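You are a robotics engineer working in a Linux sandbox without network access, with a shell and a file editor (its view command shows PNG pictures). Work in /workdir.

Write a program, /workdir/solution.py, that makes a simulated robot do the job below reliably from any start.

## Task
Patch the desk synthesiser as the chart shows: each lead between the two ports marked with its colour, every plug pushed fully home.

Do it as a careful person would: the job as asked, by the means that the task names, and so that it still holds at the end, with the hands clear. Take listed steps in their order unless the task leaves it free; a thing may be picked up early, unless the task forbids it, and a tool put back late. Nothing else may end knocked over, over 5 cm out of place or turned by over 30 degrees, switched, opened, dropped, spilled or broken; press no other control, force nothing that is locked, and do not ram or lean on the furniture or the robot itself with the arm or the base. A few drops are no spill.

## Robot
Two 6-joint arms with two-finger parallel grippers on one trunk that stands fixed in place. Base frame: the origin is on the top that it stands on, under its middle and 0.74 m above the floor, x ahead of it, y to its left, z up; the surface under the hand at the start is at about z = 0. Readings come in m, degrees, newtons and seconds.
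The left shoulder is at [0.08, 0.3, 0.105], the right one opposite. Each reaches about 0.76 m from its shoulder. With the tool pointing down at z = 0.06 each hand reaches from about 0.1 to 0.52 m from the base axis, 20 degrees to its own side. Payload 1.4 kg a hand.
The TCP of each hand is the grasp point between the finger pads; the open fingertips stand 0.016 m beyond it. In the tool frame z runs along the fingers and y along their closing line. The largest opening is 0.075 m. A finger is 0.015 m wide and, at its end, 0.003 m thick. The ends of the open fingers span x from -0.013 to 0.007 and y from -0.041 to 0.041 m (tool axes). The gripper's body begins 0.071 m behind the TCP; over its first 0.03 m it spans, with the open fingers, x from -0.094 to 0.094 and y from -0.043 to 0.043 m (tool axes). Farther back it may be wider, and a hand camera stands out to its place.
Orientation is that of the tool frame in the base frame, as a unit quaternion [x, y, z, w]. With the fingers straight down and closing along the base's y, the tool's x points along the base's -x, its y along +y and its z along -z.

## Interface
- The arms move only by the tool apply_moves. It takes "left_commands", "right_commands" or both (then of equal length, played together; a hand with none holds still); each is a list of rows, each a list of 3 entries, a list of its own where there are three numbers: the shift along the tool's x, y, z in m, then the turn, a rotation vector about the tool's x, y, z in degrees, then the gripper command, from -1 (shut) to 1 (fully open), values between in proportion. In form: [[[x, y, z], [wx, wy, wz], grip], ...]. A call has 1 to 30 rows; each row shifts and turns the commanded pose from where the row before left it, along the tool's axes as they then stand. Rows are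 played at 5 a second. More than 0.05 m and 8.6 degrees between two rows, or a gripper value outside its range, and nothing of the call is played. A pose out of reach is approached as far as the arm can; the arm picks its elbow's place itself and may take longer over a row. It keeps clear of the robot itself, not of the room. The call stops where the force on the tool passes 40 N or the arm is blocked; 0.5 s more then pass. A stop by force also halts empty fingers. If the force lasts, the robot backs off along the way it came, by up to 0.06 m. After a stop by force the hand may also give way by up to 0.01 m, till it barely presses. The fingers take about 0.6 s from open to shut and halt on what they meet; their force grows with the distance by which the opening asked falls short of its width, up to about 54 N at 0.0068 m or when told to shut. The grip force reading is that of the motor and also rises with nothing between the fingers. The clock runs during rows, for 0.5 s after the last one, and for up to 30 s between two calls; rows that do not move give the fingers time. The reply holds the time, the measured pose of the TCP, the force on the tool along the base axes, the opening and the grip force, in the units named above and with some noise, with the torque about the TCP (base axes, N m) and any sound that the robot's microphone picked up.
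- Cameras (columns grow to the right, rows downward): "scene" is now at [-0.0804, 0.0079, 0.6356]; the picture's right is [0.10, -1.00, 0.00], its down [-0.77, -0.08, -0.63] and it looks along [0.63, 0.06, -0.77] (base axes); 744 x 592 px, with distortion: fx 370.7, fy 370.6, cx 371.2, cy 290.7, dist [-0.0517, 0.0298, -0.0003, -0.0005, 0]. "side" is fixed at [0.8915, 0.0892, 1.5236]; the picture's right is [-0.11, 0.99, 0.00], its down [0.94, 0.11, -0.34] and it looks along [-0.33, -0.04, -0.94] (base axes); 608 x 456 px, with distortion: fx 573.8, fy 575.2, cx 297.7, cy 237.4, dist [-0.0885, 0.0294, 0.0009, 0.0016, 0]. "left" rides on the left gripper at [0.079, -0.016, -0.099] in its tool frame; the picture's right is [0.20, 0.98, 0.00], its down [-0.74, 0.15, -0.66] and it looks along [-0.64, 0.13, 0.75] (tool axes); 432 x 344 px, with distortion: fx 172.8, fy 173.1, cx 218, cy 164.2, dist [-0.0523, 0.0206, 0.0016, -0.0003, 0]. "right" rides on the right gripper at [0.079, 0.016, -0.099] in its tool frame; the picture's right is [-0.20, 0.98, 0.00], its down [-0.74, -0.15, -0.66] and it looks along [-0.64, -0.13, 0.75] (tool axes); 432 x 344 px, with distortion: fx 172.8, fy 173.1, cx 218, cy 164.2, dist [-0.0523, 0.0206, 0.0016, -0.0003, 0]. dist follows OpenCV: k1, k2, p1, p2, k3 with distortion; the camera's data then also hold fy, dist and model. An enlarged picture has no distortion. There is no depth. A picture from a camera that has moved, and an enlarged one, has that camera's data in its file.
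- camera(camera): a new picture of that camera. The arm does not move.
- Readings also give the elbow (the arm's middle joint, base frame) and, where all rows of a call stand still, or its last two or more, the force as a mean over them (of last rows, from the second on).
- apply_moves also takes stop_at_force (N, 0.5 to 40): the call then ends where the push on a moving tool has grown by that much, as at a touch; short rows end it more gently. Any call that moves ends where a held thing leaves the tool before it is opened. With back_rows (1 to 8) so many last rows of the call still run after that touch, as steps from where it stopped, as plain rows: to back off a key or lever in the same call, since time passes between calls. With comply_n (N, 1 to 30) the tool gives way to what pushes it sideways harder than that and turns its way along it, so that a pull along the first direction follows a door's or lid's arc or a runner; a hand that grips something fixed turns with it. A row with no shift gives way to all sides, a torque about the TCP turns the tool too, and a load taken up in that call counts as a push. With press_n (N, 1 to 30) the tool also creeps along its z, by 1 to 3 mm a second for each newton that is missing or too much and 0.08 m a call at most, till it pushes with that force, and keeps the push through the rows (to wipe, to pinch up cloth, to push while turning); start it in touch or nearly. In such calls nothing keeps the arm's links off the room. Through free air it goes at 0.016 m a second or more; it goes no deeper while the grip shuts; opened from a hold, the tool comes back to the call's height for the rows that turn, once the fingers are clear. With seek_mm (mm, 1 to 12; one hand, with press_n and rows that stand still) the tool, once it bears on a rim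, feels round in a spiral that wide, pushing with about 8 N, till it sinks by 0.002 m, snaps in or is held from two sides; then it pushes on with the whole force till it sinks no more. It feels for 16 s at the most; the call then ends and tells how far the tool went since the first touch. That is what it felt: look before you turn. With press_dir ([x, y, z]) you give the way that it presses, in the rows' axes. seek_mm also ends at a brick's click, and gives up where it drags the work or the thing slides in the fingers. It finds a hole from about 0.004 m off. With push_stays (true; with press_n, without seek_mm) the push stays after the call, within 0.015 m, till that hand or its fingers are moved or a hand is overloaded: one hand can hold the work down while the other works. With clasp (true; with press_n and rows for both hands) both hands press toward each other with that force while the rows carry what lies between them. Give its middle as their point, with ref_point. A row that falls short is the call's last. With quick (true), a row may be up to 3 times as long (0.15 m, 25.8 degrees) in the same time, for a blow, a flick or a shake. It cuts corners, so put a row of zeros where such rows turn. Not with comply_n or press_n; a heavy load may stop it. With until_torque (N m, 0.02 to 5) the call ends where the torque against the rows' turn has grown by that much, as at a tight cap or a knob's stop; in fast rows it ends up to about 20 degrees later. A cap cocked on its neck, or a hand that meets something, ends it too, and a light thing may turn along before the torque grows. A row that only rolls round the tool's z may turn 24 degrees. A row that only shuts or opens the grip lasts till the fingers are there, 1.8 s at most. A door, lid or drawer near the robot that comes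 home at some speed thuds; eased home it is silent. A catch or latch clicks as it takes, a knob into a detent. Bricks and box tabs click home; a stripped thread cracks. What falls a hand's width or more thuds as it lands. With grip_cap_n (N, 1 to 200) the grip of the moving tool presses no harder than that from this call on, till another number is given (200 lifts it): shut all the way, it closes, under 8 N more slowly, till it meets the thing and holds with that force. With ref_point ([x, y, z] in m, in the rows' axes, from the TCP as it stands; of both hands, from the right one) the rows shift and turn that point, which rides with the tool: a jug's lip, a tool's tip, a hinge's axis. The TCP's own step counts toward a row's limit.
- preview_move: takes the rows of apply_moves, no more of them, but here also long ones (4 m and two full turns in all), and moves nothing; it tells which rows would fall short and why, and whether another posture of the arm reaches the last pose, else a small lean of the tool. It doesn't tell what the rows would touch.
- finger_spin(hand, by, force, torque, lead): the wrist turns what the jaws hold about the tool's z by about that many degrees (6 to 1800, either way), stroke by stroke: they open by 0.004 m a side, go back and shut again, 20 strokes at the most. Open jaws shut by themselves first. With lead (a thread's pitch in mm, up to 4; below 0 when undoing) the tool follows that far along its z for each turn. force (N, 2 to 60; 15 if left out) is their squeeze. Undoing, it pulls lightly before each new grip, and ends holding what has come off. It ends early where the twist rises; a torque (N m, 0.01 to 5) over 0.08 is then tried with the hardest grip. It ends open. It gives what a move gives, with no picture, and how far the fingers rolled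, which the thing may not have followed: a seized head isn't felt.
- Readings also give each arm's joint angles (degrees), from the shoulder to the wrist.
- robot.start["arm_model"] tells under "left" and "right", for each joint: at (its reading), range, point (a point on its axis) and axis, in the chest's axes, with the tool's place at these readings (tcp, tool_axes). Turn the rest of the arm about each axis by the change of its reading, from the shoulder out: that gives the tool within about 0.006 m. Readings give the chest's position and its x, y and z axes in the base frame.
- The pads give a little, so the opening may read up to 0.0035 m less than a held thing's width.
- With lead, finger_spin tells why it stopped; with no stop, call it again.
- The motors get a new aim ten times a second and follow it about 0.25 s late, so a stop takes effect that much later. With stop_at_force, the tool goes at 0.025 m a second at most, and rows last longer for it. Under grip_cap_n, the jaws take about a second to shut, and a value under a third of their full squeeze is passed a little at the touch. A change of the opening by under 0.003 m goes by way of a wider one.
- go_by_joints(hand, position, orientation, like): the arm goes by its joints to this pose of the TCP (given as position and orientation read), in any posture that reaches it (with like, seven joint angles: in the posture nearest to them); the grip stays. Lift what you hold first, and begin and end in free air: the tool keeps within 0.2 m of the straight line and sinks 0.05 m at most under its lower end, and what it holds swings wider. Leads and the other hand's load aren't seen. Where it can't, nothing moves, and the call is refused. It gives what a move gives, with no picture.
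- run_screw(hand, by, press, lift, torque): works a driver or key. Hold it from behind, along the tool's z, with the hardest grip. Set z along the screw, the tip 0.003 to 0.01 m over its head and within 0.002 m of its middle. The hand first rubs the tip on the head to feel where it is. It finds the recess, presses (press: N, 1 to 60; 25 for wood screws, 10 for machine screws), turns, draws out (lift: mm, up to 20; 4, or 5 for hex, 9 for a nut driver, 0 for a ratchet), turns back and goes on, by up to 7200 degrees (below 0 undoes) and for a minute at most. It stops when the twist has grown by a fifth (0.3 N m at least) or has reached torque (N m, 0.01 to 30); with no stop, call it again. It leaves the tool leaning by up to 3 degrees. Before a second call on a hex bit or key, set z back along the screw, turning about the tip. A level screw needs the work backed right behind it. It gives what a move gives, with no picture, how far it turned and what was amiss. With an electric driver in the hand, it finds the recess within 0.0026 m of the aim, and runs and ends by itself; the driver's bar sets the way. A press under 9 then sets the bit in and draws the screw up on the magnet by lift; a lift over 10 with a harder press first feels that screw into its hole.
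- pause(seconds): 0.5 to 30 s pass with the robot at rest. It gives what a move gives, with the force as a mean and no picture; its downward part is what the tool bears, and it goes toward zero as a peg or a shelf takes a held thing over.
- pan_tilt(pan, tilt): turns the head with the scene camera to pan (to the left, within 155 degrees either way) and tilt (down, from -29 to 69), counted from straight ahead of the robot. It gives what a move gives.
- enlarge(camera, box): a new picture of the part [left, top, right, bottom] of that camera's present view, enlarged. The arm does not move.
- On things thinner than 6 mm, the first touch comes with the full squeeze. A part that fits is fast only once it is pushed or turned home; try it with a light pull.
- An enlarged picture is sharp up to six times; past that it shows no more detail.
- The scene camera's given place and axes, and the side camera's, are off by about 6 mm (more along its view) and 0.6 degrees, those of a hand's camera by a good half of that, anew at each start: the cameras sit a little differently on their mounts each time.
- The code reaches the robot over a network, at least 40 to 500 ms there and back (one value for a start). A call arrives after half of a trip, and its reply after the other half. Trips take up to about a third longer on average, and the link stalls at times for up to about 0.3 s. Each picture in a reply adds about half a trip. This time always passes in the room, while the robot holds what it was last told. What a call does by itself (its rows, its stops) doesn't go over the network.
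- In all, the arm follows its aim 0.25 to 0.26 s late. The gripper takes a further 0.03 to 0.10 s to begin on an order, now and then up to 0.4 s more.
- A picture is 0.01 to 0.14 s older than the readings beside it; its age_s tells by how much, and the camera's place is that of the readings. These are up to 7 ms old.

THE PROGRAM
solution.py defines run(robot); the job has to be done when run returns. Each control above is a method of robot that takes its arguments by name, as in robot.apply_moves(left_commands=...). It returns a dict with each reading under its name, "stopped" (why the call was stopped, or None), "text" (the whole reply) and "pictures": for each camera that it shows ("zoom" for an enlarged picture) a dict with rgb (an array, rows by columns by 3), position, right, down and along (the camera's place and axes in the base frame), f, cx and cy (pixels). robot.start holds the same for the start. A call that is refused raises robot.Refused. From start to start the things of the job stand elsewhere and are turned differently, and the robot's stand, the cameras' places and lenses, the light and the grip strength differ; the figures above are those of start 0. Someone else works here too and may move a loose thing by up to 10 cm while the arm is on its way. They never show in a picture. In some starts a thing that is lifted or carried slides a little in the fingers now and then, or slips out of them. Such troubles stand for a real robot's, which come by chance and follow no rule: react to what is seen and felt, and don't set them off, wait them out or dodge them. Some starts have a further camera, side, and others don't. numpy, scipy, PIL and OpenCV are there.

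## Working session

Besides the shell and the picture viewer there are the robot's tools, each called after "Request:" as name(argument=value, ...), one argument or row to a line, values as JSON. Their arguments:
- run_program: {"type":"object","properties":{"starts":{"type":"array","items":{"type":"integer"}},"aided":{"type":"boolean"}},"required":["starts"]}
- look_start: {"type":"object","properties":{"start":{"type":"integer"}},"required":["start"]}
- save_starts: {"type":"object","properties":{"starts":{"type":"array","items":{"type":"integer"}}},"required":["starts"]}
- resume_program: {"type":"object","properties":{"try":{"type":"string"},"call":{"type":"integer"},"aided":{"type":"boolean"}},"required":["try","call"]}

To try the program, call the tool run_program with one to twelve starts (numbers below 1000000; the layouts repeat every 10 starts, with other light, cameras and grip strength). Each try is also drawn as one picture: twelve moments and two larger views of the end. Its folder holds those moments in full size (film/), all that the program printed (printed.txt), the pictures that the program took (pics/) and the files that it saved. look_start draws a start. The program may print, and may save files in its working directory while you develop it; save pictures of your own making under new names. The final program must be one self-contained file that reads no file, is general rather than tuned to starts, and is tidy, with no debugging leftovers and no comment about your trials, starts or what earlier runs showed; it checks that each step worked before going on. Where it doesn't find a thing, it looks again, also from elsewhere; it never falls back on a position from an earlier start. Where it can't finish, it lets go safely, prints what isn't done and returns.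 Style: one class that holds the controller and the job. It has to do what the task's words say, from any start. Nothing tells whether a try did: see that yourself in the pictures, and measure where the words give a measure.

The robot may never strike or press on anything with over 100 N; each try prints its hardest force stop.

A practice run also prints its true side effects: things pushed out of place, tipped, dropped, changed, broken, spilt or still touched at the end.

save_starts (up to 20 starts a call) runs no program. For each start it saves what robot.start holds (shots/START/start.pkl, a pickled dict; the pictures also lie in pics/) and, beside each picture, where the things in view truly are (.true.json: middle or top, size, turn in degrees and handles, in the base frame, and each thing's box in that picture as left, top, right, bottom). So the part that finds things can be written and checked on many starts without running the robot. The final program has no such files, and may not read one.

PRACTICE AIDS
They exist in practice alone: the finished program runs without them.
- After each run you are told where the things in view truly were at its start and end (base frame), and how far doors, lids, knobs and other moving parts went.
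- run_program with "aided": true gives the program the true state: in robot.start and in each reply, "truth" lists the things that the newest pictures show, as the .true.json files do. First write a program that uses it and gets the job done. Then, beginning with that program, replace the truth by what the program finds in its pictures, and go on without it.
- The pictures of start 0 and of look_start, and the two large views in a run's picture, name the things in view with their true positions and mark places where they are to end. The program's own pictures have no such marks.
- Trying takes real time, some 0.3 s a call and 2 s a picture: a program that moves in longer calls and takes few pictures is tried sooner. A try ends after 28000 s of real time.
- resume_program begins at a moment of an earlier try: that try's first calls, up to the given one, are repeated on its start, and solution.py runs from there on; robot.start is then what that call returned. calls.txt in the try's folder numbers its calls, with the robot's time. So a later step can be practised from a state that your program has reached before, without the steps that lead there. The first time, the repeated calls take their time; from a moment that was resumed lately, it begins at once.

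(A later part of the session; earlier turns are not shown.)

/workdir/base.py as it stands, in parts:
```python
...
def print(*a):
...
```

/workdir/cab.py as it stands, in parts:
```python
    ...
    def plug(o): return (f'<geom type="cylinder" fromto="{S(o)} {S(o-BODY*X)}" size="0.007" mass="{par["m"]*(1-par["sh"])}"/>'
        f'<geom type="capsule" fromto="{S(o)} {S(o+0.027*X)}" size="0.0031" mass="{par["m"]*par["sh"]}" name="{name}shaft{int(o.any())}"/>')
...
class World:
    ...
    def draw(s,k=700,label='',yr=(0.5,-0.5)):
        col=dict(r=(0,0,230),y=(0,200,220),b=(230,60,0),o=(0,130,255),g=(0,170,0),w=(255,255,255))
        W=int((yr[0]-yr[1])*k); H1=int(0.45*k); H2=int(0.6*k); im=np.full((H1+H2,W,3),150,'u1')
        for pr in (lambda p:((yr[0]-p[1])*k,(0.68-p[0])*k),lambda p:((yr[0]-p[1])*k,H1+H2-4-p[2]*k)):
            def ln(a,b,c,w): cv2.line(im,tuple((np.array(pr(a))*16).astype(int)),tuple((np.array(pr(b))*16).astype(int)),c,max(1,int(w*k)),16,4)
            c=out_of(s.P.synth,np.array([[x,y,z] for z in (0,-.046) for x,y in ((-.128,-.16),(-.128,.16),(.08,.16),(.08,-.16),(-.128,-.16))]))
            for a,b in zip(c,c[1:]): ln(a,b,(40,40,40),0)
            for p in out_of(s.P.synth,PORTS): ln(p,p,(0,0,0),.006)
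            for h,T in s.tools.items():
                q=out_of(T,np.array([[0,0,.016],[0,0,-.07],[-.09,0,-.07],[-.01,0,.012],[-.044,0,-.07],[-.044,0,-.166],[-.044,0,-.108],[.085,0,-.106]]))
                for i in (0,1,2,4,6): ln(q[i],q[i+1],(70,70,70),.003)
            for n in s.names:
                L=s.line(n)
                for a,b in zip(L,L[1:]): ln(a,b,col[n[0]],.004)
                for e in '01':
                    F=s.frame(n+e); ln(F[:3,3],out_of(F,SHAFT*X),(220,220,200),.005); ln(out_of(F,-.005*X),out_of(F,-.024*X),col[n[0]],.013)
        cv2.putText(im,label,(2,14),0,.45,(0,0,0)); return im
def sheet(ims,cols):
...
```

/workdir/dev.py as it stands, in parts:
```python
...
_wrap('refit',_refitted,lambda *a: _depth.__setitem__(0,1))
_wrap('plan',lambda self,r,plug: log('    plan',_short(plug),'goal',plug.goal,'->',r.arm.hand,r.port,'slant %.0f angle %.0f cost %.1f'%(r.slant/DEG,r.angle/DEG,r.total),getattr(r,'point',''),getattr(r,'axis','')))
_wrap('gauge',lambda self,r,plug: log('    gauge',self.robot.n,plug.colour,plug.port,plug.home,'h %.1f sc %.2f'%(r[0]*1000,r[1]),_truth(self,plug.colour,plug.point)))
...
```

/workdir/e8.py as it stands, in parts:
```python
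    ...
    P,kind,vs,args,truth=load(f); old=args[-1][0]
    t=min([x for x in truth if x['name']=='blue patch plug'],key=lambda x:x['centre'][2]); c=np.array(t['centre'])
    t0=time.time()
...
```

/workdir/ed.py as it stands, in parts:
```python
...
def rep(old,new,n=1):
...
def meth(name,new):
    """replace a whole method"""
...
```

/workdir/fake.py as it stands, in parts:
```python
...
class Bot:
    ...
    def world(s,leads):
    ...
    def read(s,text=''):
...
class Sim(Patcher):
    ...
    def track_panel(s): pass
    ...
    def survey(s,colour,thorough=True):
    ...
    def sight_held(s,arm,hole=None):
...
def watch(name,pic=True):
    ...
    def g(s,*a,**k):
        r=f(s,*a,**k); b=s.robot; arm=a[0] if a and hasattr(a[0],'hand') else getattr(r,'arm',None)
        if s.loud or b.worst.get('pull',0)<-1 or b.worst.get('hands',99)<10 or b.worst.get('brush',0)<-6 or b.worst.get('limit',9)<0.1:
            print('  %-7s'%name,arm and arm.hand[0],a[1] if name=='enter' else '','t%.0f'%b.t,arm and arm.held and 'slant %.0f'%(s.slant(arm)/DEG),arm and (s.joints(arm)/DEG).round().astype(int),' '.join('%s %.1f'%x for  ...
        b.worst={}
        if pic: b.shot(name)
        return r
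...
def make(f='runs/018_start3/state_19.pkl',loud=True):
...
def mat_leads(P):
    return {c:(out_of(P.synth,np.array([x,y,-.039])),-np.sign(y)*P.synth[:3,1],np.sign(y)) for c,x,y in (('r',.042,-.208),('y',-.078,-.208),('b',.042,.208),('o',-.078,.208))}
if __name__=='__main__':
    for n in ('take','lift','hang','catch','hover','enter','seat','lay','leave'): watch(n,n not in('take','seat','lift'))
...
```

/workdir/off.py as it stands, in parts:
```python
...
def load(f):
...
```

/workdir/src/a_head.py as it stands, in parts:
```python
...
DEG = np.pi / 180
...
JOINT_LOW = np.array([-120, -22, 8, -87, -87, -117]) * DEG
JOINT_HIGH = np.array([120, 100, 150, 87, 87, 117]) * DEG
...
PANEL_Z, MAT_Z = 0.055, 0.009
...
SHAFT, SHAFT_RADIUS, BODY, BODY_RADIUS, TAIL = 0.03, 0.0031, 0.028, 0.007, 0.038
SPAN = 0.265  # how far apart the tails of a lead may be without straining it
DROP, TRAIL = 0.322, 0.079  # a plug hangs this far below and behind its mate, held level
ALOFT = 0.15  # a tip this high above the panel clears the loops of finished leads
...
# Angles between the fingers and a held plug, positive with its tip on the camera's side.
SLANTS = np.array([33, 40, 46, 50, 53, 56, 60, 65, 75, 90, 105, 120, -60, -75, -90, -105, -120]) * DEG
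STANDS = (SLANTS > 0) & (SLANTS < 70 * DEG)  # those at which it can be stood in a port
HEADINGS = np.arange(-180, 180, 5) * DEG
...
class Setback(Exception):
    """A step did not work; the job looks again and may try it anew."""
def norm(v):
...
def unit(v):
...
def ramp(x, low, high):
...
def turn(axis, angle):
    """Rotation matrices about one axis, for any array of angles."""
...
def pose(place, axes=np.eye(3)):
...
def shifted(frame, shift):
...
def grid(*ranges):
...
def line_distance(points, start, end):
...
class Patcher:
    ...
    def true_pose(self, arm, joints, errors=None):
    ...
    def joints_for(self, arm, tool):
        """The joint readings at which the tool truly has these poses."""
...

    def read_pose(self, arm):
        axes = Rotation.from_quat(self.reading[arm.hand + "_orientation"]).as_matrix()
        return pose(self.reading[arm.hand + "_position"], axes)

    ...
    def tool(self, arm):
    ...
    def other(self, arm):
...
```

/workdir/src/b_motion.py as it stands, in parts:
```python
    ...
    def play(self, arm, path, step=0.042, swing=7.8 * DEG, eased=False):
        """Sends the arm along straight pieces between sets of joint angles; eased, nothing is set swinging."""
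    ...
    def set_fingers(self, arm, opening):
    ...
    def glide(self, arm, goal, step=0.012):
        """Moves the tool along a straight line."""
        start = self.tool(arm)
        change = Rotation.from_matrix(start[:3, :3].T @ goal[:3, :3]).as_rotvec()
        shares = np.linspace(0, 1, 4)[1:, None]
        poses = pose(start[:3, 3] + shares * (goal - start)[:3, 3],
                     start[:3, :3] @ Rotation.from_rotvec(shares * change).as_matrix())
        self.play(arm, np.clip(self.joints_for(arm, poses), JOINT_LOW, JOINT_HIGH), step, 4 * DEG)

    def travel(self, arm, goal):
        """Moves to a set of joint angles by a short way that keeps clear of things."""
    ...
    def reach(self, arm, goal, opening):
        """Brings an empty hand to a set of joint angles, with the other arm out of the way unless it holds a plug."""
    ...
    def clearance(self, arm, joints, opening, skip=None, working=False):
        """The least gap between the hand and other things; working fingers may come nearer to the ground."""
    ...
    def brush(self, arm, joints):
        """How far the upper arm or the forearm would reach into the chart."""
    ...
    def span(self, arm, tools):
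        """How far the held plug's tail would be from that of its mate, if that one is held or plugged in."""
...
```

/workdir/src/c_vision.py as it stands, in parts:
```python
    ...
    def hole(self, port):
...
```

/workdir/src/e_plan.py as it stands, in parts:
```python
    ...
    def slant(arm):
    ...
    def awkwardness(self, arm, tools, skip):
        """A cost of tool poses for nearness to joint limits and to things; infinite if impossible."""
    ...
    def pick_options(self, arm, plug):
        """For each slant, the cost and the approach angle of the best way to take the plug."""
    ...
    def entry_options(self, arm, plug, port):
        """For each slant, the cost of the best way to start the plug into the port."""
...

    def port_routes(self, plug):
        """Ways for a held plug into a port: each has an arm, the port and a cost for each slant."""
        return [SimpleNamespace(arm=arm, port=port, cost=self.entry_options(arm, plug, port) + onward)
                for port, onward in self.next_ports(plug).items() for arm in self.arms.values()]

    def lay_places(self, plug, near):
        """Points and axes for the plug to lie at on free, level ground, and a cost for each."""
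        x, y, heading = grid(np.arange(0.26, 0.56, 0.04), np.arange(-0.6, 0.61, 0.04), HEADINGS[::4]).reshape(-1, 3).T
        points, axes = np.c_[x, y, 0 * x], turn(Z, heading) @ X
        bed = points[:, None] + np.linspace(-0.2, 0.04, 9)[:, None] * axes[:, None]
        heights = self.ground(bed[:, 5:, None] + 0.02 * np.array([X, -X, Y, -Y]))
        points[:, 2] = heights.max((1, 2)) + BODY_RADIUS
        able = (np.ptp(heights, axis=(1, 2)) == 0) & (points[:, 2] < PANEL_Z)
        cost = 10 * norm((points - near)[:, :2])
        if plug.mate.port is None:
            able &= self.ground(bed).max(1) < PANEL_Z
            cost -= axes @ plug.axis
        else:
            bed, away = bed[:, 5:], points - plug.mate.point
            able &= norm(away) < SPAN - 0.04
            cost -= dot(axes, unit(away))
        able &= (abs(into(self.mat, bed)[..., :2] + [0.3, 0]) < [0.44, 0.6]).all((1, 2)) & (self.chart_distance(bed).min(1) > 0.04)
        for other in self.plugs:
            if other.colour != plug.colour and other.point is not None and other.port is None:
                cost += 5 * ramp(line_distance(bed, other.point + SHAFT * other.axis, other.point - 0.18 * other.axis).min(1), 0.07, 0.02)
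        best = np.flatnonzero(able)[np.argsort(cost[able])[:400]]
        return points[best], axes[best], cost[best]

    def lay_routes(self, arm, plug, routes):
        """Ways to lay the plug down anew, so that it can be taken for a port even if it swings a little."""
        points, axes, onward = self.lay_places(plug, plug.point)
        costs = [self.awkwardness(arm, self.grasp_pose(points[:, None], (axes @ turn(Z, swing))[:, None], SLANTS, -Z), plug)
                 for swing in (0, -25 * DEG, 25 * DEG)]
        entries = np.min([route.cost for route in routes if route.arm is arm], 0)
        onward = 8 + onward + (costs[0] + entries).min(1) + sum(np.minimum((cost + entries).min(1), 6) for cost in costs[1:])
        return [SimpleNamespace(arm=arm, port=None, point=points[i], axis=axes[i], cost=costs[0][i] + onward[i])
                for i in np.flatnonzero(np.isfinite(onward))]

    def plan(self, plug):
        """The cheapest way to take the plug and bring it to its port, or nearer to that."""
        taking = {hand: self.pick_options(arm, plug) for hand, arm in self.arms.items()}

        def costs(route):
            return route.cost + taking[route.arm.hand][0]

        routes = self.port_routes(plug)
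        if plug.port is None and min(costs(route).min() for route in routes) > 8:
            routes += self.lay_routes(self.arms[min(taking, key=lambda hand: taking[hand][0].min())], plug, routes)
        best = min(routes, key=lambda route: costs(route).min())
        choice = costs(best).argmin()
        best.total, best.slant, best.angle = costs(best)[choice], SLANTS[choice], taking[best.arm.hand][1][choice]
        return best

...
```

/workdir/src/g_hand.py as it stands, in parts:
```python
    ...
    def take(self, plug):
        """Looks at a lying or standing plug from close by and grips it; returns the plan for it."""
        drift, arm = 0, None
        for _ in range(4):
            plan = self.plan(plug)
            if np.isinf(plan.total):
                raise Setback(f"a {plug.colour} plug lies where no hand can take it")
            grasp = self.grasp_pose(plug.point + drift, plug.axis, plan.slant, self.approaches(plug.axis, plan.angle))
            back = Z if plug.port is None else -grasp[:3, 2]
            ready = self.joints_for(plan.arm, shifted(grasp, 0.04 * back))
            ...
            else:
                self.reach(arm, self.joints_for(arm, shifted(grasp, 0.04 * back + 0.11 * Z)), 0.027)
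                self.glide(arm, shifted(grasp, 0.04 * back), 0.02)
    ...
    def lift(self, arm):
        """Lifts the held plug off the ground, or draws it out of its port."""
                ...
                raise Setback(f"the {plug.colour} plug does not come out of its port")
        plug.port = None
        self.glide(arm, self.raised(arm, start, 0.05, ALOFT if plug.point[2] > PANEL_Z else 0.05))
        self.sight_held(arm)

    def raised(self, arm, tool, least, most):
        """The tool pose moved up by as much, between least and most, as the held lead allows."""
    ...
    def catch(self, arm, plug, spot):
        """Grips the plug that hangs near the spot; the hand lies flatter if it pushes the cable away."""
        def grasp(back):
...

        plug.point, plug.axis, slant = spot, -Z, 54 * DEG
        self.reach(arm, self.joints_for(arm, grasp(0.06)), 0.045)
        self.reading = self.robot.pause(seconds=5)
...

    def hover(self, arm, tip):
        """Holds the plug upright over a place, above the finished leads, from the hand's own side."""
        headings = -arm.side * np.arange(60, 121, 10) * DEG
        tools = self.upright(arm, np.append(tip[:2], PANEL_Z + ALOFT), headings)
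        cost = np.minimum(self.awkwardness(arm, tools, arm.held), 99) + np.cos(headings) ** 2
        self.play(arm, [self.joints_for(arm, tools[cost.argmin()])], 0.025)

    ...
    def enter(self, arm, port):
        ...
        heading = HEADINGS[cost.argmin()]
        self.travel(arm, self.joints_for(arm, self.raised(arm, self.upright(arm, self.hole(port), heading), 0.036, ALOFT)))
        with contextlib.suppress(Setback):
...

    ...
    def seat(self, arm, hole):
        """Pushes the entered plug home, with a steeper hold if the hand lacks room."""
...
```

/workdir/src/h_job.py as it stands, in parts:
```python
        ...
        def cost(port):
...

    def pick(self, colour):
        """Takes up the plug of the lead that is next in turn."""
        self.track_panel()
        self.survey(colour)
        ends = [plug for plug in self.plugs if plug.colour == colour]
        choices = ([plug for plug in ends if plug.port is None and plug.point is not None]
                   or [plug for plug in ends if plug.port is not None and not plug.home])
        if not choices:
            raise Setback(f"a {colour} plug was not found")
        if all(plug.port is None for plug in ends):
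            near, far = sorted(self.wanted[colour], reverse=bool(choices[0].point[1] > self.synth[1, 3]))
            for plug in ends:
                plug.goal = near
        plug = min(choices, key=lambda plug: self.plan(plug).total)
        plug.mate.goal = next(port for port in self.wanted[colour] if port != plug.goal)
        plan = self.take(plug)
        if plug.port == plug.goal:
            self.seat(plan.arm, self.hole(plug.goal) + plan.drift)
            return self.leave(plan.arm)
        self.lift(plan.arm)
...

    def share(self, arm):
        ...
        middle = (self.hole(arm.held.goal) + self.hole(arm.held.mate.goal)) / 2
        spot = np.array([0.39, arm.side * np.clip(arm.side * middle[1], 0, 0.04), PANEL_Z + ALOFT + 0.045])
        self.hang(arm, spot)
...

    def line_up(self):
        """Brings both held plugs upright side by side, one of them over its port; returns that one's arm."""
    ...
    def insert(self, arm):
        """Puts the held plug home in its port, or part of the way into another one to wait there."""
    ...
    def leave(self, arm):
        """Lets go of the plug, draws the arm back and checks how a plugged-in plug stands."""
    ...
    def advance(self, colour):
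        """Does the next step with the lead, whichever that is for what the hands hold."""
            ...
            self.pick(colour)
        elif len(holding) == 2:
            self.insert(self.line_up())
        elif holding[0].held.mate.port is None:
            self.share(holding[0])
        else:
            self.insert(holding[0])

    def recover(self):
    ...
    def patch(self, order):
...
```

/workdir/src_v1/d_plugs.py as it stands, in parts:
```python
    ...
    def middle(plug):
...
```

View /workdir/tmp/o.png

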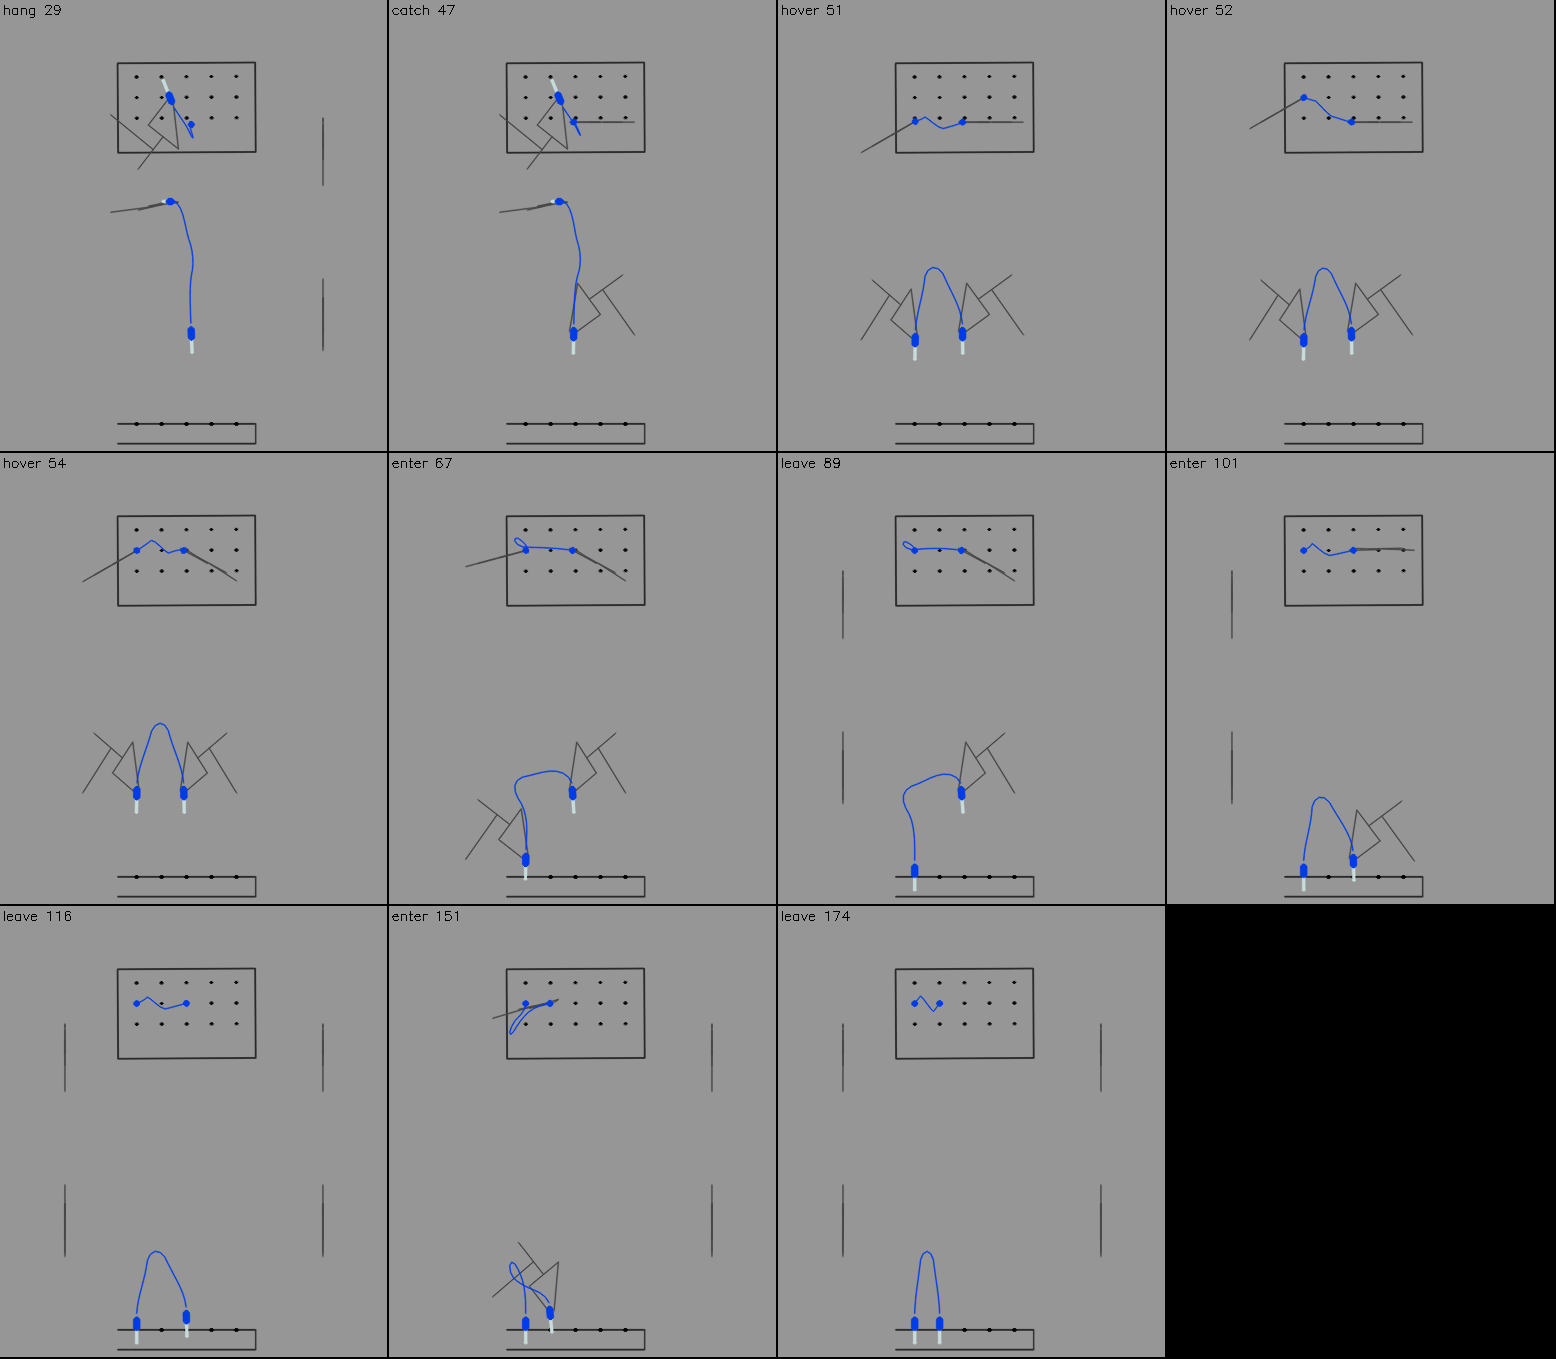

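```bash
cd /workdir && cat > p1.py <<'EOF'
from ed import *
rep("    def read_pose(self, arm):",'''    def joints_near(self, arm, tool):
        """Joint readings within their ranges that put the tool at these places, leaning it if need be."""
        aim = tool
        for _ in range(4):
            joints = np.clip(self.joints_for(arm, aim), JOINT_LOW, JOINT_HIGH)
            aim = shifted(aim, (tool - self.true_pose(arm, joints))[..., :3, 3] * (joints[..., 2:3] > JOINT_LOW[2]))
        return joints

    def read_pose(self, arm):''')
rep("np.clip(self.joints_for(arm, poses), JOINT_LOW, JOINT_HIGH), step, 4 * DEG)","self.joints_near(arm, poses), step, 6 * DEG)")
rep("self.travel(arm, self.joints_for(arm, self.raised(","self.travel(arm, self.joints_near(arm, self.raised(")
rep("self.reach(arm, self.joints_for(arm, shifted(grasp, 0.04 * back + 0.11 * Z)), 0.027)","self.reach(arm, self.joints_near(arm, shifted(grasp, 0.04 * back + 0.11 * Z)), 0.027)")
rep("self.reach(arm, self.joints_for(arm, grasp(0.06)), 0.045)","self.reach(arm, self.joints_near(arm, grasp(0.06)), 0.045)")
rep("self.play(arm, [self.joints_for(arm, tools[cost.argmin()])], 0.025)","self.play(arm, [self.joints_near(arm, tools[cost.argmin()])], 0.025)")
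rep("spot = np.array([0.39, arm.side * np.clip(arm.side * middle[1], 0, 0.04), PANEL_Z + ALOFT + 0.045])","spot = np.array([0.41, arm.side * np.clip(arm.side * middle[1], 0, 0.03), PANEL_Z + ALOFT + 0.045])")
EOF
python3 p1.py; cat > f2.py <<'EOF'
from fake import *
def desk_leads(st):
    L={}
    for f in glob.glob(f'shots/{st}/pics/*.true.json')+glob.glob(f'shots/{st+10}/pics/*.true.json'):
        j=json.load(open(f)); j=j if isinstance(j,list) else j['things']
        for c in ('green','white'):
            p=[np.array(x['centre']) for x in j if x['name']==c+' patch plug']; m=[np.array(x['centre']) for x in j if x['name']==c+' synthesiser lead']
            if len(p)==2 and m:
                ax=unit(np.cross(p[1]-p[0],Z)); s=np.sign(ax@(p[0]-m[0])); L[c[0]]=(p[0]+.004*ax*s,ax*s,s)
    return L
if __name__=='__main__':
  for n in ('take','lift','hang','catch','hover','lay','leave'): watch(n,n in('take',))
  class Done(Exception): pass
  def stop(s,arm): raise Done
  Sim.insert=stop
  f=Sim.take
  def take(s,plug):
    r=f(s,plug); print('   take',r.arm.hand[0],plug.point[:2].round(2),'head %.0f'%(np.arctan2(plug.axis[1],plug.axis[0])/DEG),'slant %.0f cost %.1f'%(r.slant/DEG,r.total),r.port if r.port is not None else (r.point[:2].round(2),round(np.arctan2(r.axis[1],r.axis[0])/DEG))); return r
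  Sim.take=take
  for st in map(int,sys.argv[1:]):
    for c in ('white','green'):
        L=desk_leads(st)
        if c[0] not in L: print(st,c,'unknown'); continue
        P=make(f'runs/016_start{st if st in (0,1,3,5) else 0}/state_prep.pkl',False); P.overview=[]; print(st,c)
        for k,(p,ax,s) in mat_leads(P).items():
            for i,q in enumerate([x for x in P.plugs if x.colour[0]==k]):
                if k!='b': q.point,q.axis=p+.048*i*X,ax
        P.robot.world({c[0]:L[c[0]]})
        try: P.patch([c])
        except Done: print('   ok t %.0f'%P.robot.t)
        except Exception: traceback.print_exc(limit=-1)
        sys.stdout.flush()
EOF
export OMP_NUM_THREADS=1 OPENBLAS_NUM_THREADS=1; (python3 f2.py 0 1 2 3 4 > tmp/a.txt 2>&1 &  python3 f2.py 5 6 7 8 9 > tmp/b.txt 2>&1; wait); cat tmp/a.txt tmp/b.txt | cut -c1-160
```

```text
0 white
  take    l  t11 slant -90 [46 23 88 69  0 10] limit 0.0 gap 0.6 hands 516.0 brush -0.0 pull -0.0
   take l [0.29 0.54] head 36 slant -90 cost 15.7 (array([0.26, 0.52]), -20)
  lay     l  t22 slant -90 [ 43  13 101  66   0  63] limit 0.0 gap 9.7 hands 565.7 brush -0.0 pull -0.0
  leave   l  t33 None [  0 -12  82  70   0   0] limit 0.0 gap 7.0 hands 501.2 brush -0.0 pull -0.0
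   take l [0.26 0.52] head -10 slant 53 cost 1.5 14
  catch   r  t90 slant 54 [ 29  25  38  83  45 -47] limit -0.0 gap -3.4 hands 123.8 brush -0.0 pull -0.2
   ok t 96
0 green
   take r [ 0.44 -0.47] head -19 slant -75 cost 16.9 (array([ 0.3 , -0.44]), 40)
  lay     r  t26 slant -75 [-34   4 111  61  14 -73] limit -0.0 gap 8.2 hands 533.6 brush -0.0 pull -0.1
  leave   r  t36 None [  0 -12  82  70   0   0] limit -0.0 gap 6.2 hands 468.5 brush -0.0 pull -0.0
  take    r  t48 slant 53 [-63  16 114  60  36  72] limit -0.0 gap 0.1 hands 517.1 brush -0.0 pull -0.0
   take r [ 0.3  -0.44] head 42 slant 53 cost 1.3 1
  catch   l  t93 slant 57 [-28  24  42  78 -48  46] limit -0.0 gap -1.9 hands 126.9 brush -0.0 pull -0.2
   ok t 99
1 white
   take l [0.45 0.54] head -29 slant 53 cost 1.3 14
  catch   r  t55 slant 54 [ 28  25  38  83  45 -47] limit -0.0 gap -6.1 hands 120.8 brush -0.0 pull -0.2
   ok t 61
Traceback (most recent call last):
  File "<string>", line 1147, in take
off.Setback: a green plug lies where no hand can take it

During handling of the above exception, another exception occurred:

Traceback (most recent call last):
  File "/workdir/fake.py", line 71, in note
    if s.fails<0: raise RuntimeError
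                  ^^^^^^^^^^^^^^^^^^
RuntimeError
1 green
   take r [ 0.44 -0.5 ] head -18 slant -75 cost 18.7 (array([ 0.34, -0.48]), 20)
  leave   r  t32 None [  0 -12  82  70   0   0] limit 0.0 gap 6.2 hands 478.8 brush -0.0 pull -0.2
SETBACK a green plug lies where no hand can take it
SETBACK a green plug lies where no hand can take it
2 white
   take l [0.4  0.56] head -16 slant 53 cost 2.4 14
  catch   r  t58 slant 54 [ 29  26  37  84  45 -47] limit -0.0 gap -2.7 hands 124.0 brush -0.0 pull -0.2
   ok t 65
2 green
   take r [ 0.34 -0.47] head -12 slant -90 cost 16.4 (array([ 0.26, -0.44]), 40)
  lay     r  t21 slant -90 [-29   2 115  64   0 -69] limit 0.0 gap 9.7 hands 522.2 brush -0.0 pull -0.0
  leave   r  t31 None [  0 -12  82  70   0   0] limit 0.0 gap 7.0 hands 468.0 brush -0.0 pull -0.0
  take    r  t42 slant 53 [-71  15 117  64  34  63] limit 0.0 gap 0.1 hands 518.5 brush -0.0 pull -0.0
   take r [ 0.26 -0.44] head 41 slant 53 cost 1.4 1
  catch   l  t84 slant 54 [-29  29  30  87 -45  46] limit -0.0 gap -4.6 hands 114.5 brush -0.0 pull -0.2
   ok t 90
3 white
  take    l  t14 slant 65 [  86   -9  134   50  -25 -111] limit 0.0 gap 0.0 hands 442.7 brush -0.0 pull -0.0
   take l [0.2  0.52] head 15 slant 65 cost 3.0 14
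  catch   r  t56 slant 54 [ 31  25  42  79  44 -45] limit 0.0 gap -4.3 hands 129.1 brush -0.0 pull -0.2
  hover   r  t63 slant 54 [ 25  51   8  87  47 -52] limit 0.0 gap 120.9 hands 92.2 brush -1.0 pull -0.0
   ok t 63
3 green
  take    r  t13 slant 53 [-64  22 105  58  37  81] limit 0.0 gap 0.1 hands 450.4 brush -0.0 pull -0.0
   take r [ 0.33 -0.5 ] head 33 slant 53 cost 1.3 1
  catch   l  t54 slant 54 [-29  24  39  83 -45  47] limit -0.0 gap -3.0 hands 123.8 brush -0.0 pull -0.2
   ok t 61
Traceback (most recent call last):
  File "<string>", line 1147, in take
off.Setback: a white plug lies where no hand can take it

During handling of the above exception, another exception occurred:

Traceback (most recent call last):
  File "/workdir/fake.py", line 71, in note
    if s.fails<0: raise RuntimeError
                  ^^^^^^^^^^^^^^^^^^
RuntimeError
4 white
   take l [0.39 0.46] head -17 slant -75 cost 16.6 (array([0.26, 0.52]), -20)
  lay     l  t23 slant -75 [ 51   8 107  61 -14  70] limit 0.0 gap 8.2 hands 534.6 brush -0.0 pull -0.0
  leave   l  t32 None [  0 -12  82  70   0   0] limit -0.0 gap 6.2 hands 478.9 brush -0.0 pull -0.0
SETBACK a white plug lies where no hand can take it
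SETBACK a white plug lies where no hand can take it
4 green
   take r [ 0.28 -0.5 ] head 20 slant 53 cost 1.4 1
  catch   l  t55 slant 55 [-29  23  42  80 -46  46] limit -0.0 gap -6.6 hands 126.4 brush -0.0 pull -0.2
   ok t 62
Traceback (most recent call last):
  File "<string>", line 1147, in take
off.Setback: a white plug lies where no hand can take it

During handling of the above exception, another exception occurred:

Traceback (most recent call last):
  File "/workdir/fake.py", line 71, in note
    if s.fails<0: raise RuntimeError
                  ^^^^^^^^^^^^^^^^^^
RuntimeError
5 white
   take l [0.42 0.4 ] head -4 slant -75 cost 18.8 (array([0.34, 0.44]), -20)
  leave   l  t37 None [  0 -12  82  70   0   0] limit 0.0 gap -7.4 hands 477.0 brush -0.0 pull -0.0
SETBACK a white plug lies where no hand can take it
SETBACK a white plug lies where no hand can take it
5 green
   take r [ 0.23 -0.58] head -30 slant -75 cost 18.3 (array([ 0.26, -0.6 ]), 0)
  leave   r  t29 None [  0 -12  82  70   0   0] limit 0.0 gap 6.2 hands 467.5 brush -0.0 pull -0.0
   take r [ 0.26 -0.6 ] head 11 slant 53 cost 1.3 1
  catch   l  t86 slant 54 [-29  26  36  84 -45  47] limit 0.0 gap -0.8 hands 122.2 brush -0.0 pull -0.2
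  hover   r  t93 slant 53 [ -3  47   8  87  53 -95] limit 0.0 gap 157.7 hands 94.6 brush -0.0 pull -0.1
  hover   l  t95 slant 54 [-35  51   8  87 -41  41] limit 0.0 gap 124.1 hands 137.9 brush -0.0 pull -0.0
   ok t 95
6 white
  take    l  t14 slant 53 [ 75  19 110  57 -37 -80] limit -0.0 gap 0.1 hands 491.2 brush -0.0 pull -0.0
   take l [0.28 0.52] head -23 slant 53 cost 1.3 14
  catch   r  t54 slant 54 [ 29  24  40  82  45 -47] limit -0.0 gap -5.4 hands 125.0 brush -0.0 pull -0.2
   ok t 61
6 green
   take r [ 0.4  -0.47] head 24 slant 53 cost 2.3 1
  catch   l  t51 slant 54 [-29  23  41  82 -45  47] limit -0.0 gap -6.9 hands 124.3 brush -0.0 pull -0.2
   ok t 58
7 white
   take l [0.43 0.49] head -13 slant -75 cost 16.9 (array([0.26, 0.52]), -20)
  leave   l  t34 None [  0 -12  82  70   0   0] limit 0.0 gap 6.2 hands 479.0 brush -0.0 pull -0.0
  take    l  t46 slant 53 [ 79   7 125  43 -37 -97] limit 0.0 gap 0.1 hands 483.9 brush -0.0 pull -0.0
   take l [0.26 0.53] head -6 slant 53 cost 1.6 14
  catch   r  t100 slant 57 [ 28  24  41  79  48 -45] limit -0.0 gap -0.8 hands 122.7 brush -0.0 pull -0.2
   ok t 107
7 green
  take    r  t12 slant 53 [-51  26 100  53  37  92] limit 0.0 gap 0.1 hands 506.7 brush -0.0 pull -0.0
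   take r [ 0.4  -0.47] head 37 slant 53 cost 1.3 1
  catch   l  t55 slant 58 [-28  24  40  78 -48  44] limit -0.7 gap -1.4 hands 123.1 brush -0.0 pull -0.2
   ok t 61
8 white
   take l [0.42 0.54] head -18 slant 53 cost 3.1 14
  catch   r  t58 slant 54 [ 29  24  39  83  45 -47] limit -0.0 gap -3.2 hands 121.2 brush -0.0 pull -0.2
   ok t 64
8 green
   take r [ 0.35 -0.49] head -15 slant -75 cost 16.2 (array([ 0.3 , -0.44]), 40)
  lay     r  t21 slant -75 [-34   4 111  61  14 -73] limit 0.0 gap -1.9 hands 533.6 brush -0.0 pull -0.0
  leave   r  t31 None [  0 -12  82  70   0   0] limit -0.0 gap 6.2 hands 468.5 brush -0.0 pull -0.0
  take    r  t43 slant 53 [-63  16 114  60  36  72] limit 0.0 gap 0.1 hands 517.1 brush -0.0 pull -0.0
   take r [ 0.3  -0.44] head 42 slant 53 cost 1.3 1
  catch   l  t88 slant 57 [-28  24  42  78 -48  46] limit -0.0 gap -1.8 hands 126.8 brush -0.0 pull -0.2
   ok t 94
9 white
  take    l  t14 slant 53 [ 78  10 122  52 -37 -83] limit 0.0 gap 0.1 hands 470.2 brush -0.0 pull -0.0
   take l [0.26 0.5 ] head -17 slant 53 cost 1.5 14
  catch   r  t55 slant 54 [ 29  24  40  83  45 -47] limit -0.0 gap -5.9 hands 124.6 brush -0.0 pull -0.2
   ok t 62
9 green
   take r [ 0.45 -0.44] head 20 slant -75 cost 16.6 (array([ 0.3 , -0.44]), 40)
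  lay     r  t25 slant -75 [-34   4 111  61  14 -73] limit 0.0 gap 8.2 hands 533.6 brush -0.0 pull -0.1
  leave   r  t35 None [  0 -12  82  70   0   0] limit 0.0 gap 6.2 hands 468.5 brush -0.0 pull -0.0
   take r [ 0.3  -0.44] head 42 slant -90 cost 18.1 (array([ 0.3 , -0.48]), 20)
  lay     r  t54 slant -90 [-32  15  99  66   0 -52] limit 0.0 gap 9.7 hands 542.0 brush -0.0 pull -0.0
  leave   r  t63 None [  0 -12  82  70   0   0] limit 0.0 gap -12.5 hands 488.6 brush -0.0 pull -0.0
   take r [ 0.3  -0.48] head 12 slant 60 cost 1.8 1
  catch   l  t120 slant 54 [-29  30  31  85 -45  46] limit -0.0 gap -3.8 hands 131.9 brush -0.0 pull -0.2
   ok t 126
```

```bash
cd /workdir && cat > p1.py <<'EOF'
from ed import *
rep('''            if other.colour != plug.colour and other.point is not None and other.port is None:
                cost += 5 * ramp(line_distance(bed, other.point + SHAFT * other.axis, other.point - 0.18 * other.axis).min(1), 0.07, 0.02)
''','''            if other is not plug and other.point is not None and other.port is None:
                apart = line_distance(bed[:, -4:] if other is plug.mate else bed,
                                      other.point + SHAFT * other.axis, other.point - 0.18 * other.axis)
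                cost += 6 * ramp(apart.min(1), 0.07, 0.02)
        if plug.mate.port is None and plug.mate.point is not None:
            beside = np.cross(plug.mate.axis, Z)
            cost += 4 * ((points - plug.mate.point) @ beside * ((plug.point - plug.mate.point) @ beside) < 0)
''')
rep("headings = -arm.side * np.arange(60, 121, 10) * DEG","headings = -arm.side * np.arange(30, 121, 10) * DEG")
rep("cost = np.minimum(self.awkwardness(arm, tools, arm.held), 99) + np.cos(headings) ** 2\n        self.play(arm, [self.joints_near(arm, tools[cost.argmin()])], 0.025)",
"""joints = self.joints_near(arm, tools)
        cost = (5 * norm(joints - self.joints_for(arm, tools)) + ramp(joints[:, 2], 40 * DEG, 8 * DEG)
                + 500 * self.brush(arm, joints) + np.cos(headings) ** 2)
        self.play(arm, [joints[cost.argmin()]], 0.025)""")
EOF
python3 p1.py; cat > f3.py <<'EOF'
from f2 import *
class Done(Exception): pass
def stop(s,arm): raise Done
Sim.share=stop
ims=[]
def top(P,c,label):
    im=P.robot.W.draw(430,label,yr=(.72,.3) if c=='white' else (-.3,-.72)); return im[40:290]
for st in range(10):
    for c in ('white','green'):
        L=desk_leads(st)
        P=make(f'runs/016_start{st if st in (0,1,3,5) else 0}/state_prep.pkl',False); P.overview=[]
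        for k,(p,ax,s) in mat_leads(P).items():
            for i,q in enumerate([x for x in P.plugs if x.colour[0]==k]):
                if k!='b': q.point,q.axis=p+.048*i*X,ax
        P.robot.world({c[0]:L[c[0]]}); n=0; a=top(P,c,f'{st}{c}')
        try:
            for n in range(4):
                P.advance(c)
                if not any(x.held for x in P.arms.values()): ims.append(cv2.addWeighted(a,.35,top(P,c,f'{st}{c}'),.65,0))
        except Done: print(st,c,n,'slant %.0f'%(P.slant(next(x for x in P.arms.values() if x.held))/DEG),end='; ')
        except Exception as e: print(st,c,e)
sheet(ims,7)
EOF
sed -i 's/H1=int(0.45\*k)/H1=int(getattr(World,"H",0.45)*k)/' cab.py; sed -i 's/^ims=\[\]/ims=[]; World.H=.7/' f3.py; time python3 f3.py
```

```text
0 white 2 slant 65; 0 green 2 slant 53; 1 white 1 slant 53; 1 green 2 slant 53; 2 white 1 slant 53; 2 green 2 slant 53; 3 white 1 slant 65; 3 green 1 slant 53; 4 white 2 slant 60; 4 green 1 slant 53; 5 white a white plug lies where no hand can take it
6 white 1 slant 53; 6 green 1 slant 53; 7 white 2 slant 53; 7 green 1 slant 53; 8 white 1 slant 53; 8 green 2 slant 53; 9 white 1 slant 53; 9 green 3 slant 53; 
real	6m10.418s
user	6m6.597s
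sys	0m0.904s
```

View /workdir/tmp/o.png

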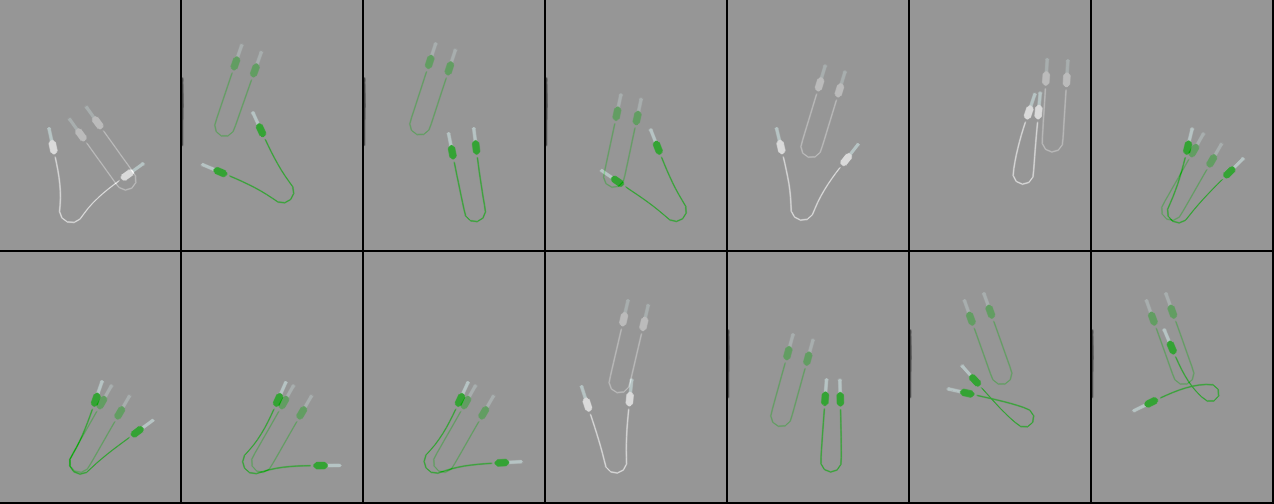

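```bash
cd /workdir && cp -r src src_v2 && cat > p1.py <<'EOF'
from ed import *
for m in ('port_routes','lay_places','lay_routes'): meth(m,'')
rep("56, 60, 65, 75, 90, 105, 120, -60","56, 65, 75, 90, 105, 120, -60")
rep("STANDS = (SLANTS > 0) & (SLANTS < 70 * DEG)","STANDS = (SLANTS > 0) & (SLANTS < 60 * DEG)")
meth('plan','''
    def plan(self, plug):
        """The arm, slant and approach that are best for taking the plug and for what comes next."""
        plans = []
        for arm in self.arms.values():
            cost, angles = self.pick_options(arm, plug)
            if plug.mate.port is None:
                cost += np.where(STANDS, 10 * abs(SLANTS - 48 * DEG), 8)
            else:
                cost += self.entry_options(arm, plug, plug.goal)
            plans.append(SimpleNamespace(arm=arm, cost=cost.min(), slant=SLANTS[cost.argmin()], angle=angles[cost.argmin()]))
        return min(plans, key=lambda plan: plan.cost)
''')
rep("np.isinf(plan.total)","np.isinf(plan.cost)")
meth('hang','''
    def levelled(self, arm, spot, pitch):
        """Joint angles that hold the plug about level, its tail turned inward and its cable over a spot."""
        heading = np.arctan2(*(spot - arm.base)[1::-1]) + arm.side * 5 * DEG
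        axes = turn(Z, heading) @ turn(Y, pitch) @ turn(Z, arm.side * np.sign(self.slant(arm)) * (pitch + 2 * DEG))
        return self.joints_near(arm, pose(spot + TRAIL * (axes @ arm.grasp.axis) * [1, 1, 0] - axes @ arm.grasp.point, axes))

    def hang(self, arm, spot):
        """Holds the plug up so that its mate hangs at a spot above the panel.

        The hand rolls only while it points down, or the cable would wind round the fingers.
        """
        now, goal = self.joints(arm), self.levelled(arm, spot + DROP * Z, 82 * DEG)
        if self.tool(arm)[2, 3] < 0.35:
            stoop = np.r_[now[0], np.array([2, 70, 80, 0]) * DEG]
            self.play(arm, [np.r_[stoop, now[5]], np.r_[stoop, goal[5]], np.r_[now[0], goal[1:]]], 0.025)
        if abs(goal - self.joints(arm)).max() > 4 * DEG:
            self.play(arm, [goal], eased=True)
        self.sight_held(arm)

    def hand_over(self, giver, taker, spot):
        """Of two hands that hold a lead, one lets go, so that its plug hangs from the other at the spot."""
        aside = spot + [-0.02, 0.09 * giver.side, 0.1]
        self.play(giver, [self.levelled(giver, aside, 100 * DEG)], 0.025)
        self.play(taker, [self.levelled(taker, spot + DROP * Z, 82 * DEG)], 0.025)
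        self.play(giver, [self.levelled(giver, spot + 0.055 * Z, 108 * DEG)], 0.02)
        self.set_fingers(giver, 0.06)
        giver.held = None
        self.glide(giver, shifted(self.tool(giver), [-0.03, 0.08 * giver.side, -0.02]), 0.006)
''')
meth('lay','''
    def set_down(self, arm):
        """Lowers the held plug as far to the hand's own side as its lead allows, and lets it go."""
        sideways, down = grid(np.arange(0, 0.3, 0.02), np.arange(0, 0.6, 0.01)).reshape(-1, 2).T
        tools = shifted(self.tool(arm), np.c_[0 * down, arm.side * sideways, -down])
        joints = self.joints_near(arm, tools)
        able = (self.span(arm, tools) < SPAN) & (self.clearance(arm, joints, 0.03, arm.held) > 0.004)
        cost = tools[:, 2, 3] + 0.2 * abs(tools[:, 1, 3] - self.synth[1, 3] - 0.28 * arm.side)
        if able.any():
            self.travel(arm, joints[able][cost[able].argmin()])
        arm.held.point = None
        self.leave(arm)
''')
meth('pick','''
    def pick(self, colour):
        """Takes up the plug of the lead that is next in turn; a standing one is the easiest to take."""
        self.track_panel()
        ends = [plug for plug in self.plugs if plug.colour == colour]
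        choices = [plug for plug in ends if plug.port is not None and (plug.mate.port is None or not plug.home)]
        if not choices:
            self.survey(colour)
            choices = [plug for plug in ends if plug.point is not None]
        if not choices:
            raise Setback(f"the {colour} lead was not found")
        plug = min(choices, key=lambda plug: self.plan(plug).cost)
        plan = self.take(plug)
        if plug.mate.port is not None and plug.port == plug.goal:
            self.seat(plan.arm, self.hole(plug.goal) + plan.drift)
            self.leave(plan.arm)
        else:
            self.lift(plan.arm)
''')
meth('share','''
    def meeting_spot(self):
        return np.array([0.41, np.clip(self.synth[1, 3] - 0.01, -0.03, 0.03), PANEL_Z + ALOFT + 0.045])

    def share(self, arm):
        """Lets the mate of the held plug hang, for the other hand to take it."""
        self.hang(arm, self.meeting_spot())
        self.catch(self.other(arm), arm.held.mate, self.meeting_spot())
        self.sight_held(self.other(arm))
        self.arms["right"].held.goal, self.arms["left"].held.goal = sorted(self.wanted[arm.held.colour])
''')
rep('''        elif len(holding) == 2:
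            self.insert(self.line_up())
''','''        elif len(holding) == 2:
            askew = [arm for arm in holding if not 0 < self.slant(arm) < 64 * DEG]
            if askew:
                self.hand_over(askew[0], self.other(askew[0]), self.meeting_spot())
            else:
                self.insert(self.line_up())
''')
rep("        plug.port = None\n        self.glide(arm, self.raised","        plug.port, plug.home = None, False\n        self.glide(arm, self.raised")
EOF
python3 p1.py; python3 - <<'EOF'
s=open('/workdir/dev.py').read()
s=s.replace("""r.arm.hand,r.port,'slant %.0f angle %.0f cost %.1f'%(r.slant/DEG,r.angle/DEG,r.total),getattr(r,'point',''),getattr(r,'axis','')))""","""r.arm.hand,'slant %.0f angle %.0f cost %.1f'%(r.slant/DEG,r.angle/DEG,r.cost)))""").replace("'lay',","'hand_over','set_down',")
open('/workdir/dev.py','w').write(s)
s=open('/workdir/f2.py').read()
s=s.replace("'lay',","'hand_over',").replace(""",r.total),r.port if r.port is not None else (r.point[:2].round(2),round(np.arctan2(r.axis[1],r.axis[0])/DEG)))""",",r.cost))")
open('/workdir/f2.py','w').write(s)
s=open('/workdir/fake.py').read()
s=s.replace("'lay',","'hand_over',").replace("b.worst.get('limit',9)<0.1","b.worst.get('limit',9)<-1")
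open('/workdir/fake.py','w').write(s)
EOF
cat > f4.py <<'EOF'
from f2 import *
class Done(Exception): pass
def stop(s,arm): raise Done
Sim.insert=stop
for n in ('take','lift','hang','catch','hover','hand_over'): watch(n,n in('hover',))
f=Sim.hand_over
def ho(s,*a):
    s.robot.film=1.6; f(s,*a); s.robot.film=0
Sim.hand_over=ho
st,c=int(sys.argv[1]),sys.argv[2]
P=make(); P.robot.yr=(.25,-.25); P.robot.world({c[0]:desk_leads(st)[c[0]]})
try: P.patch([c])
except Done: pass
except Exception: traceback.print_exc()
sheet([i[40:400] for i in P.robot.ims],7)
EOF
python3 f4.py 0 green
```

```text
  take    r  t10 slant -75 [-18  27  82  57   1  -2] limit 11.8 gap 0.2 hands 495.6 brush -0.0 pull -0.0
  lift    r  t12 slant -75 [-18  24  74  67   1  -2] limit 20.0 gap 18.2 hands 563.4 brush -0.0 pull -0.0
  hang    r  t26 slant -75 [24  7 39 35 12 86] limit 7.0 gap 70.2 hands 294.7 brush -0.0 pull -0.2
    hanging [-13. -10. -20.] [-0.04 -0.02 -1.  ]
    hanging [ 5.  3. -0.] [-0.02 -0.01 -1.  ]
    hanging [17. -5. -1.] [ 0.03 -0.03 -1.  ]
    hanging [-2.  1.  0.] [ 0.03 -0.01 -1.  ]
  catch   l  t49 slant 54 [-27  26  41  81 -46  49] limit 0.0 gap -1.5 hands 151.9 brush -0.0 pull -0.2
  hand_over r  t63 None [ 12 -20 109  20  23 102] limit 0.0 gap 83.0 hands 97.8 brush -0.0 pull -0.5
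  hang    l  t63 slant 53 [-41  11  34  37   6  85] 
    hanging [-44.  21.  32.] [-0.03  0.04 -1.  ]
    hanging [-1.  0.  0.] [-0.03  0.03 -1.  ]
    hanging [ 3.  3. -0.] [-0.01  0.01 -1.  ]
  catch   r  t84 slant 54 [ 35  22  34  86  42 -40] limit -0.0 gap -3.4 hands 76.3 brush -0.8 pull -0.2
  hover   l  t88 slant 53 [-11  -5  76  76 -44  44] limit 11.4 gap 102.6 hands 36.7 brush -0.0 pull -0.1
  hover   r  t90 slant 53 [ 13  22  43  86  48 -55] limit 0.6 gap 183.9 hands 110.8 brush -0.0 pull -0.1
  hover   l  t92 slant 53 [-27  22  47  68 -34  29] limit 12.6 gap 121.7 hands 89.3 brush -0.0 pull -0.0
```

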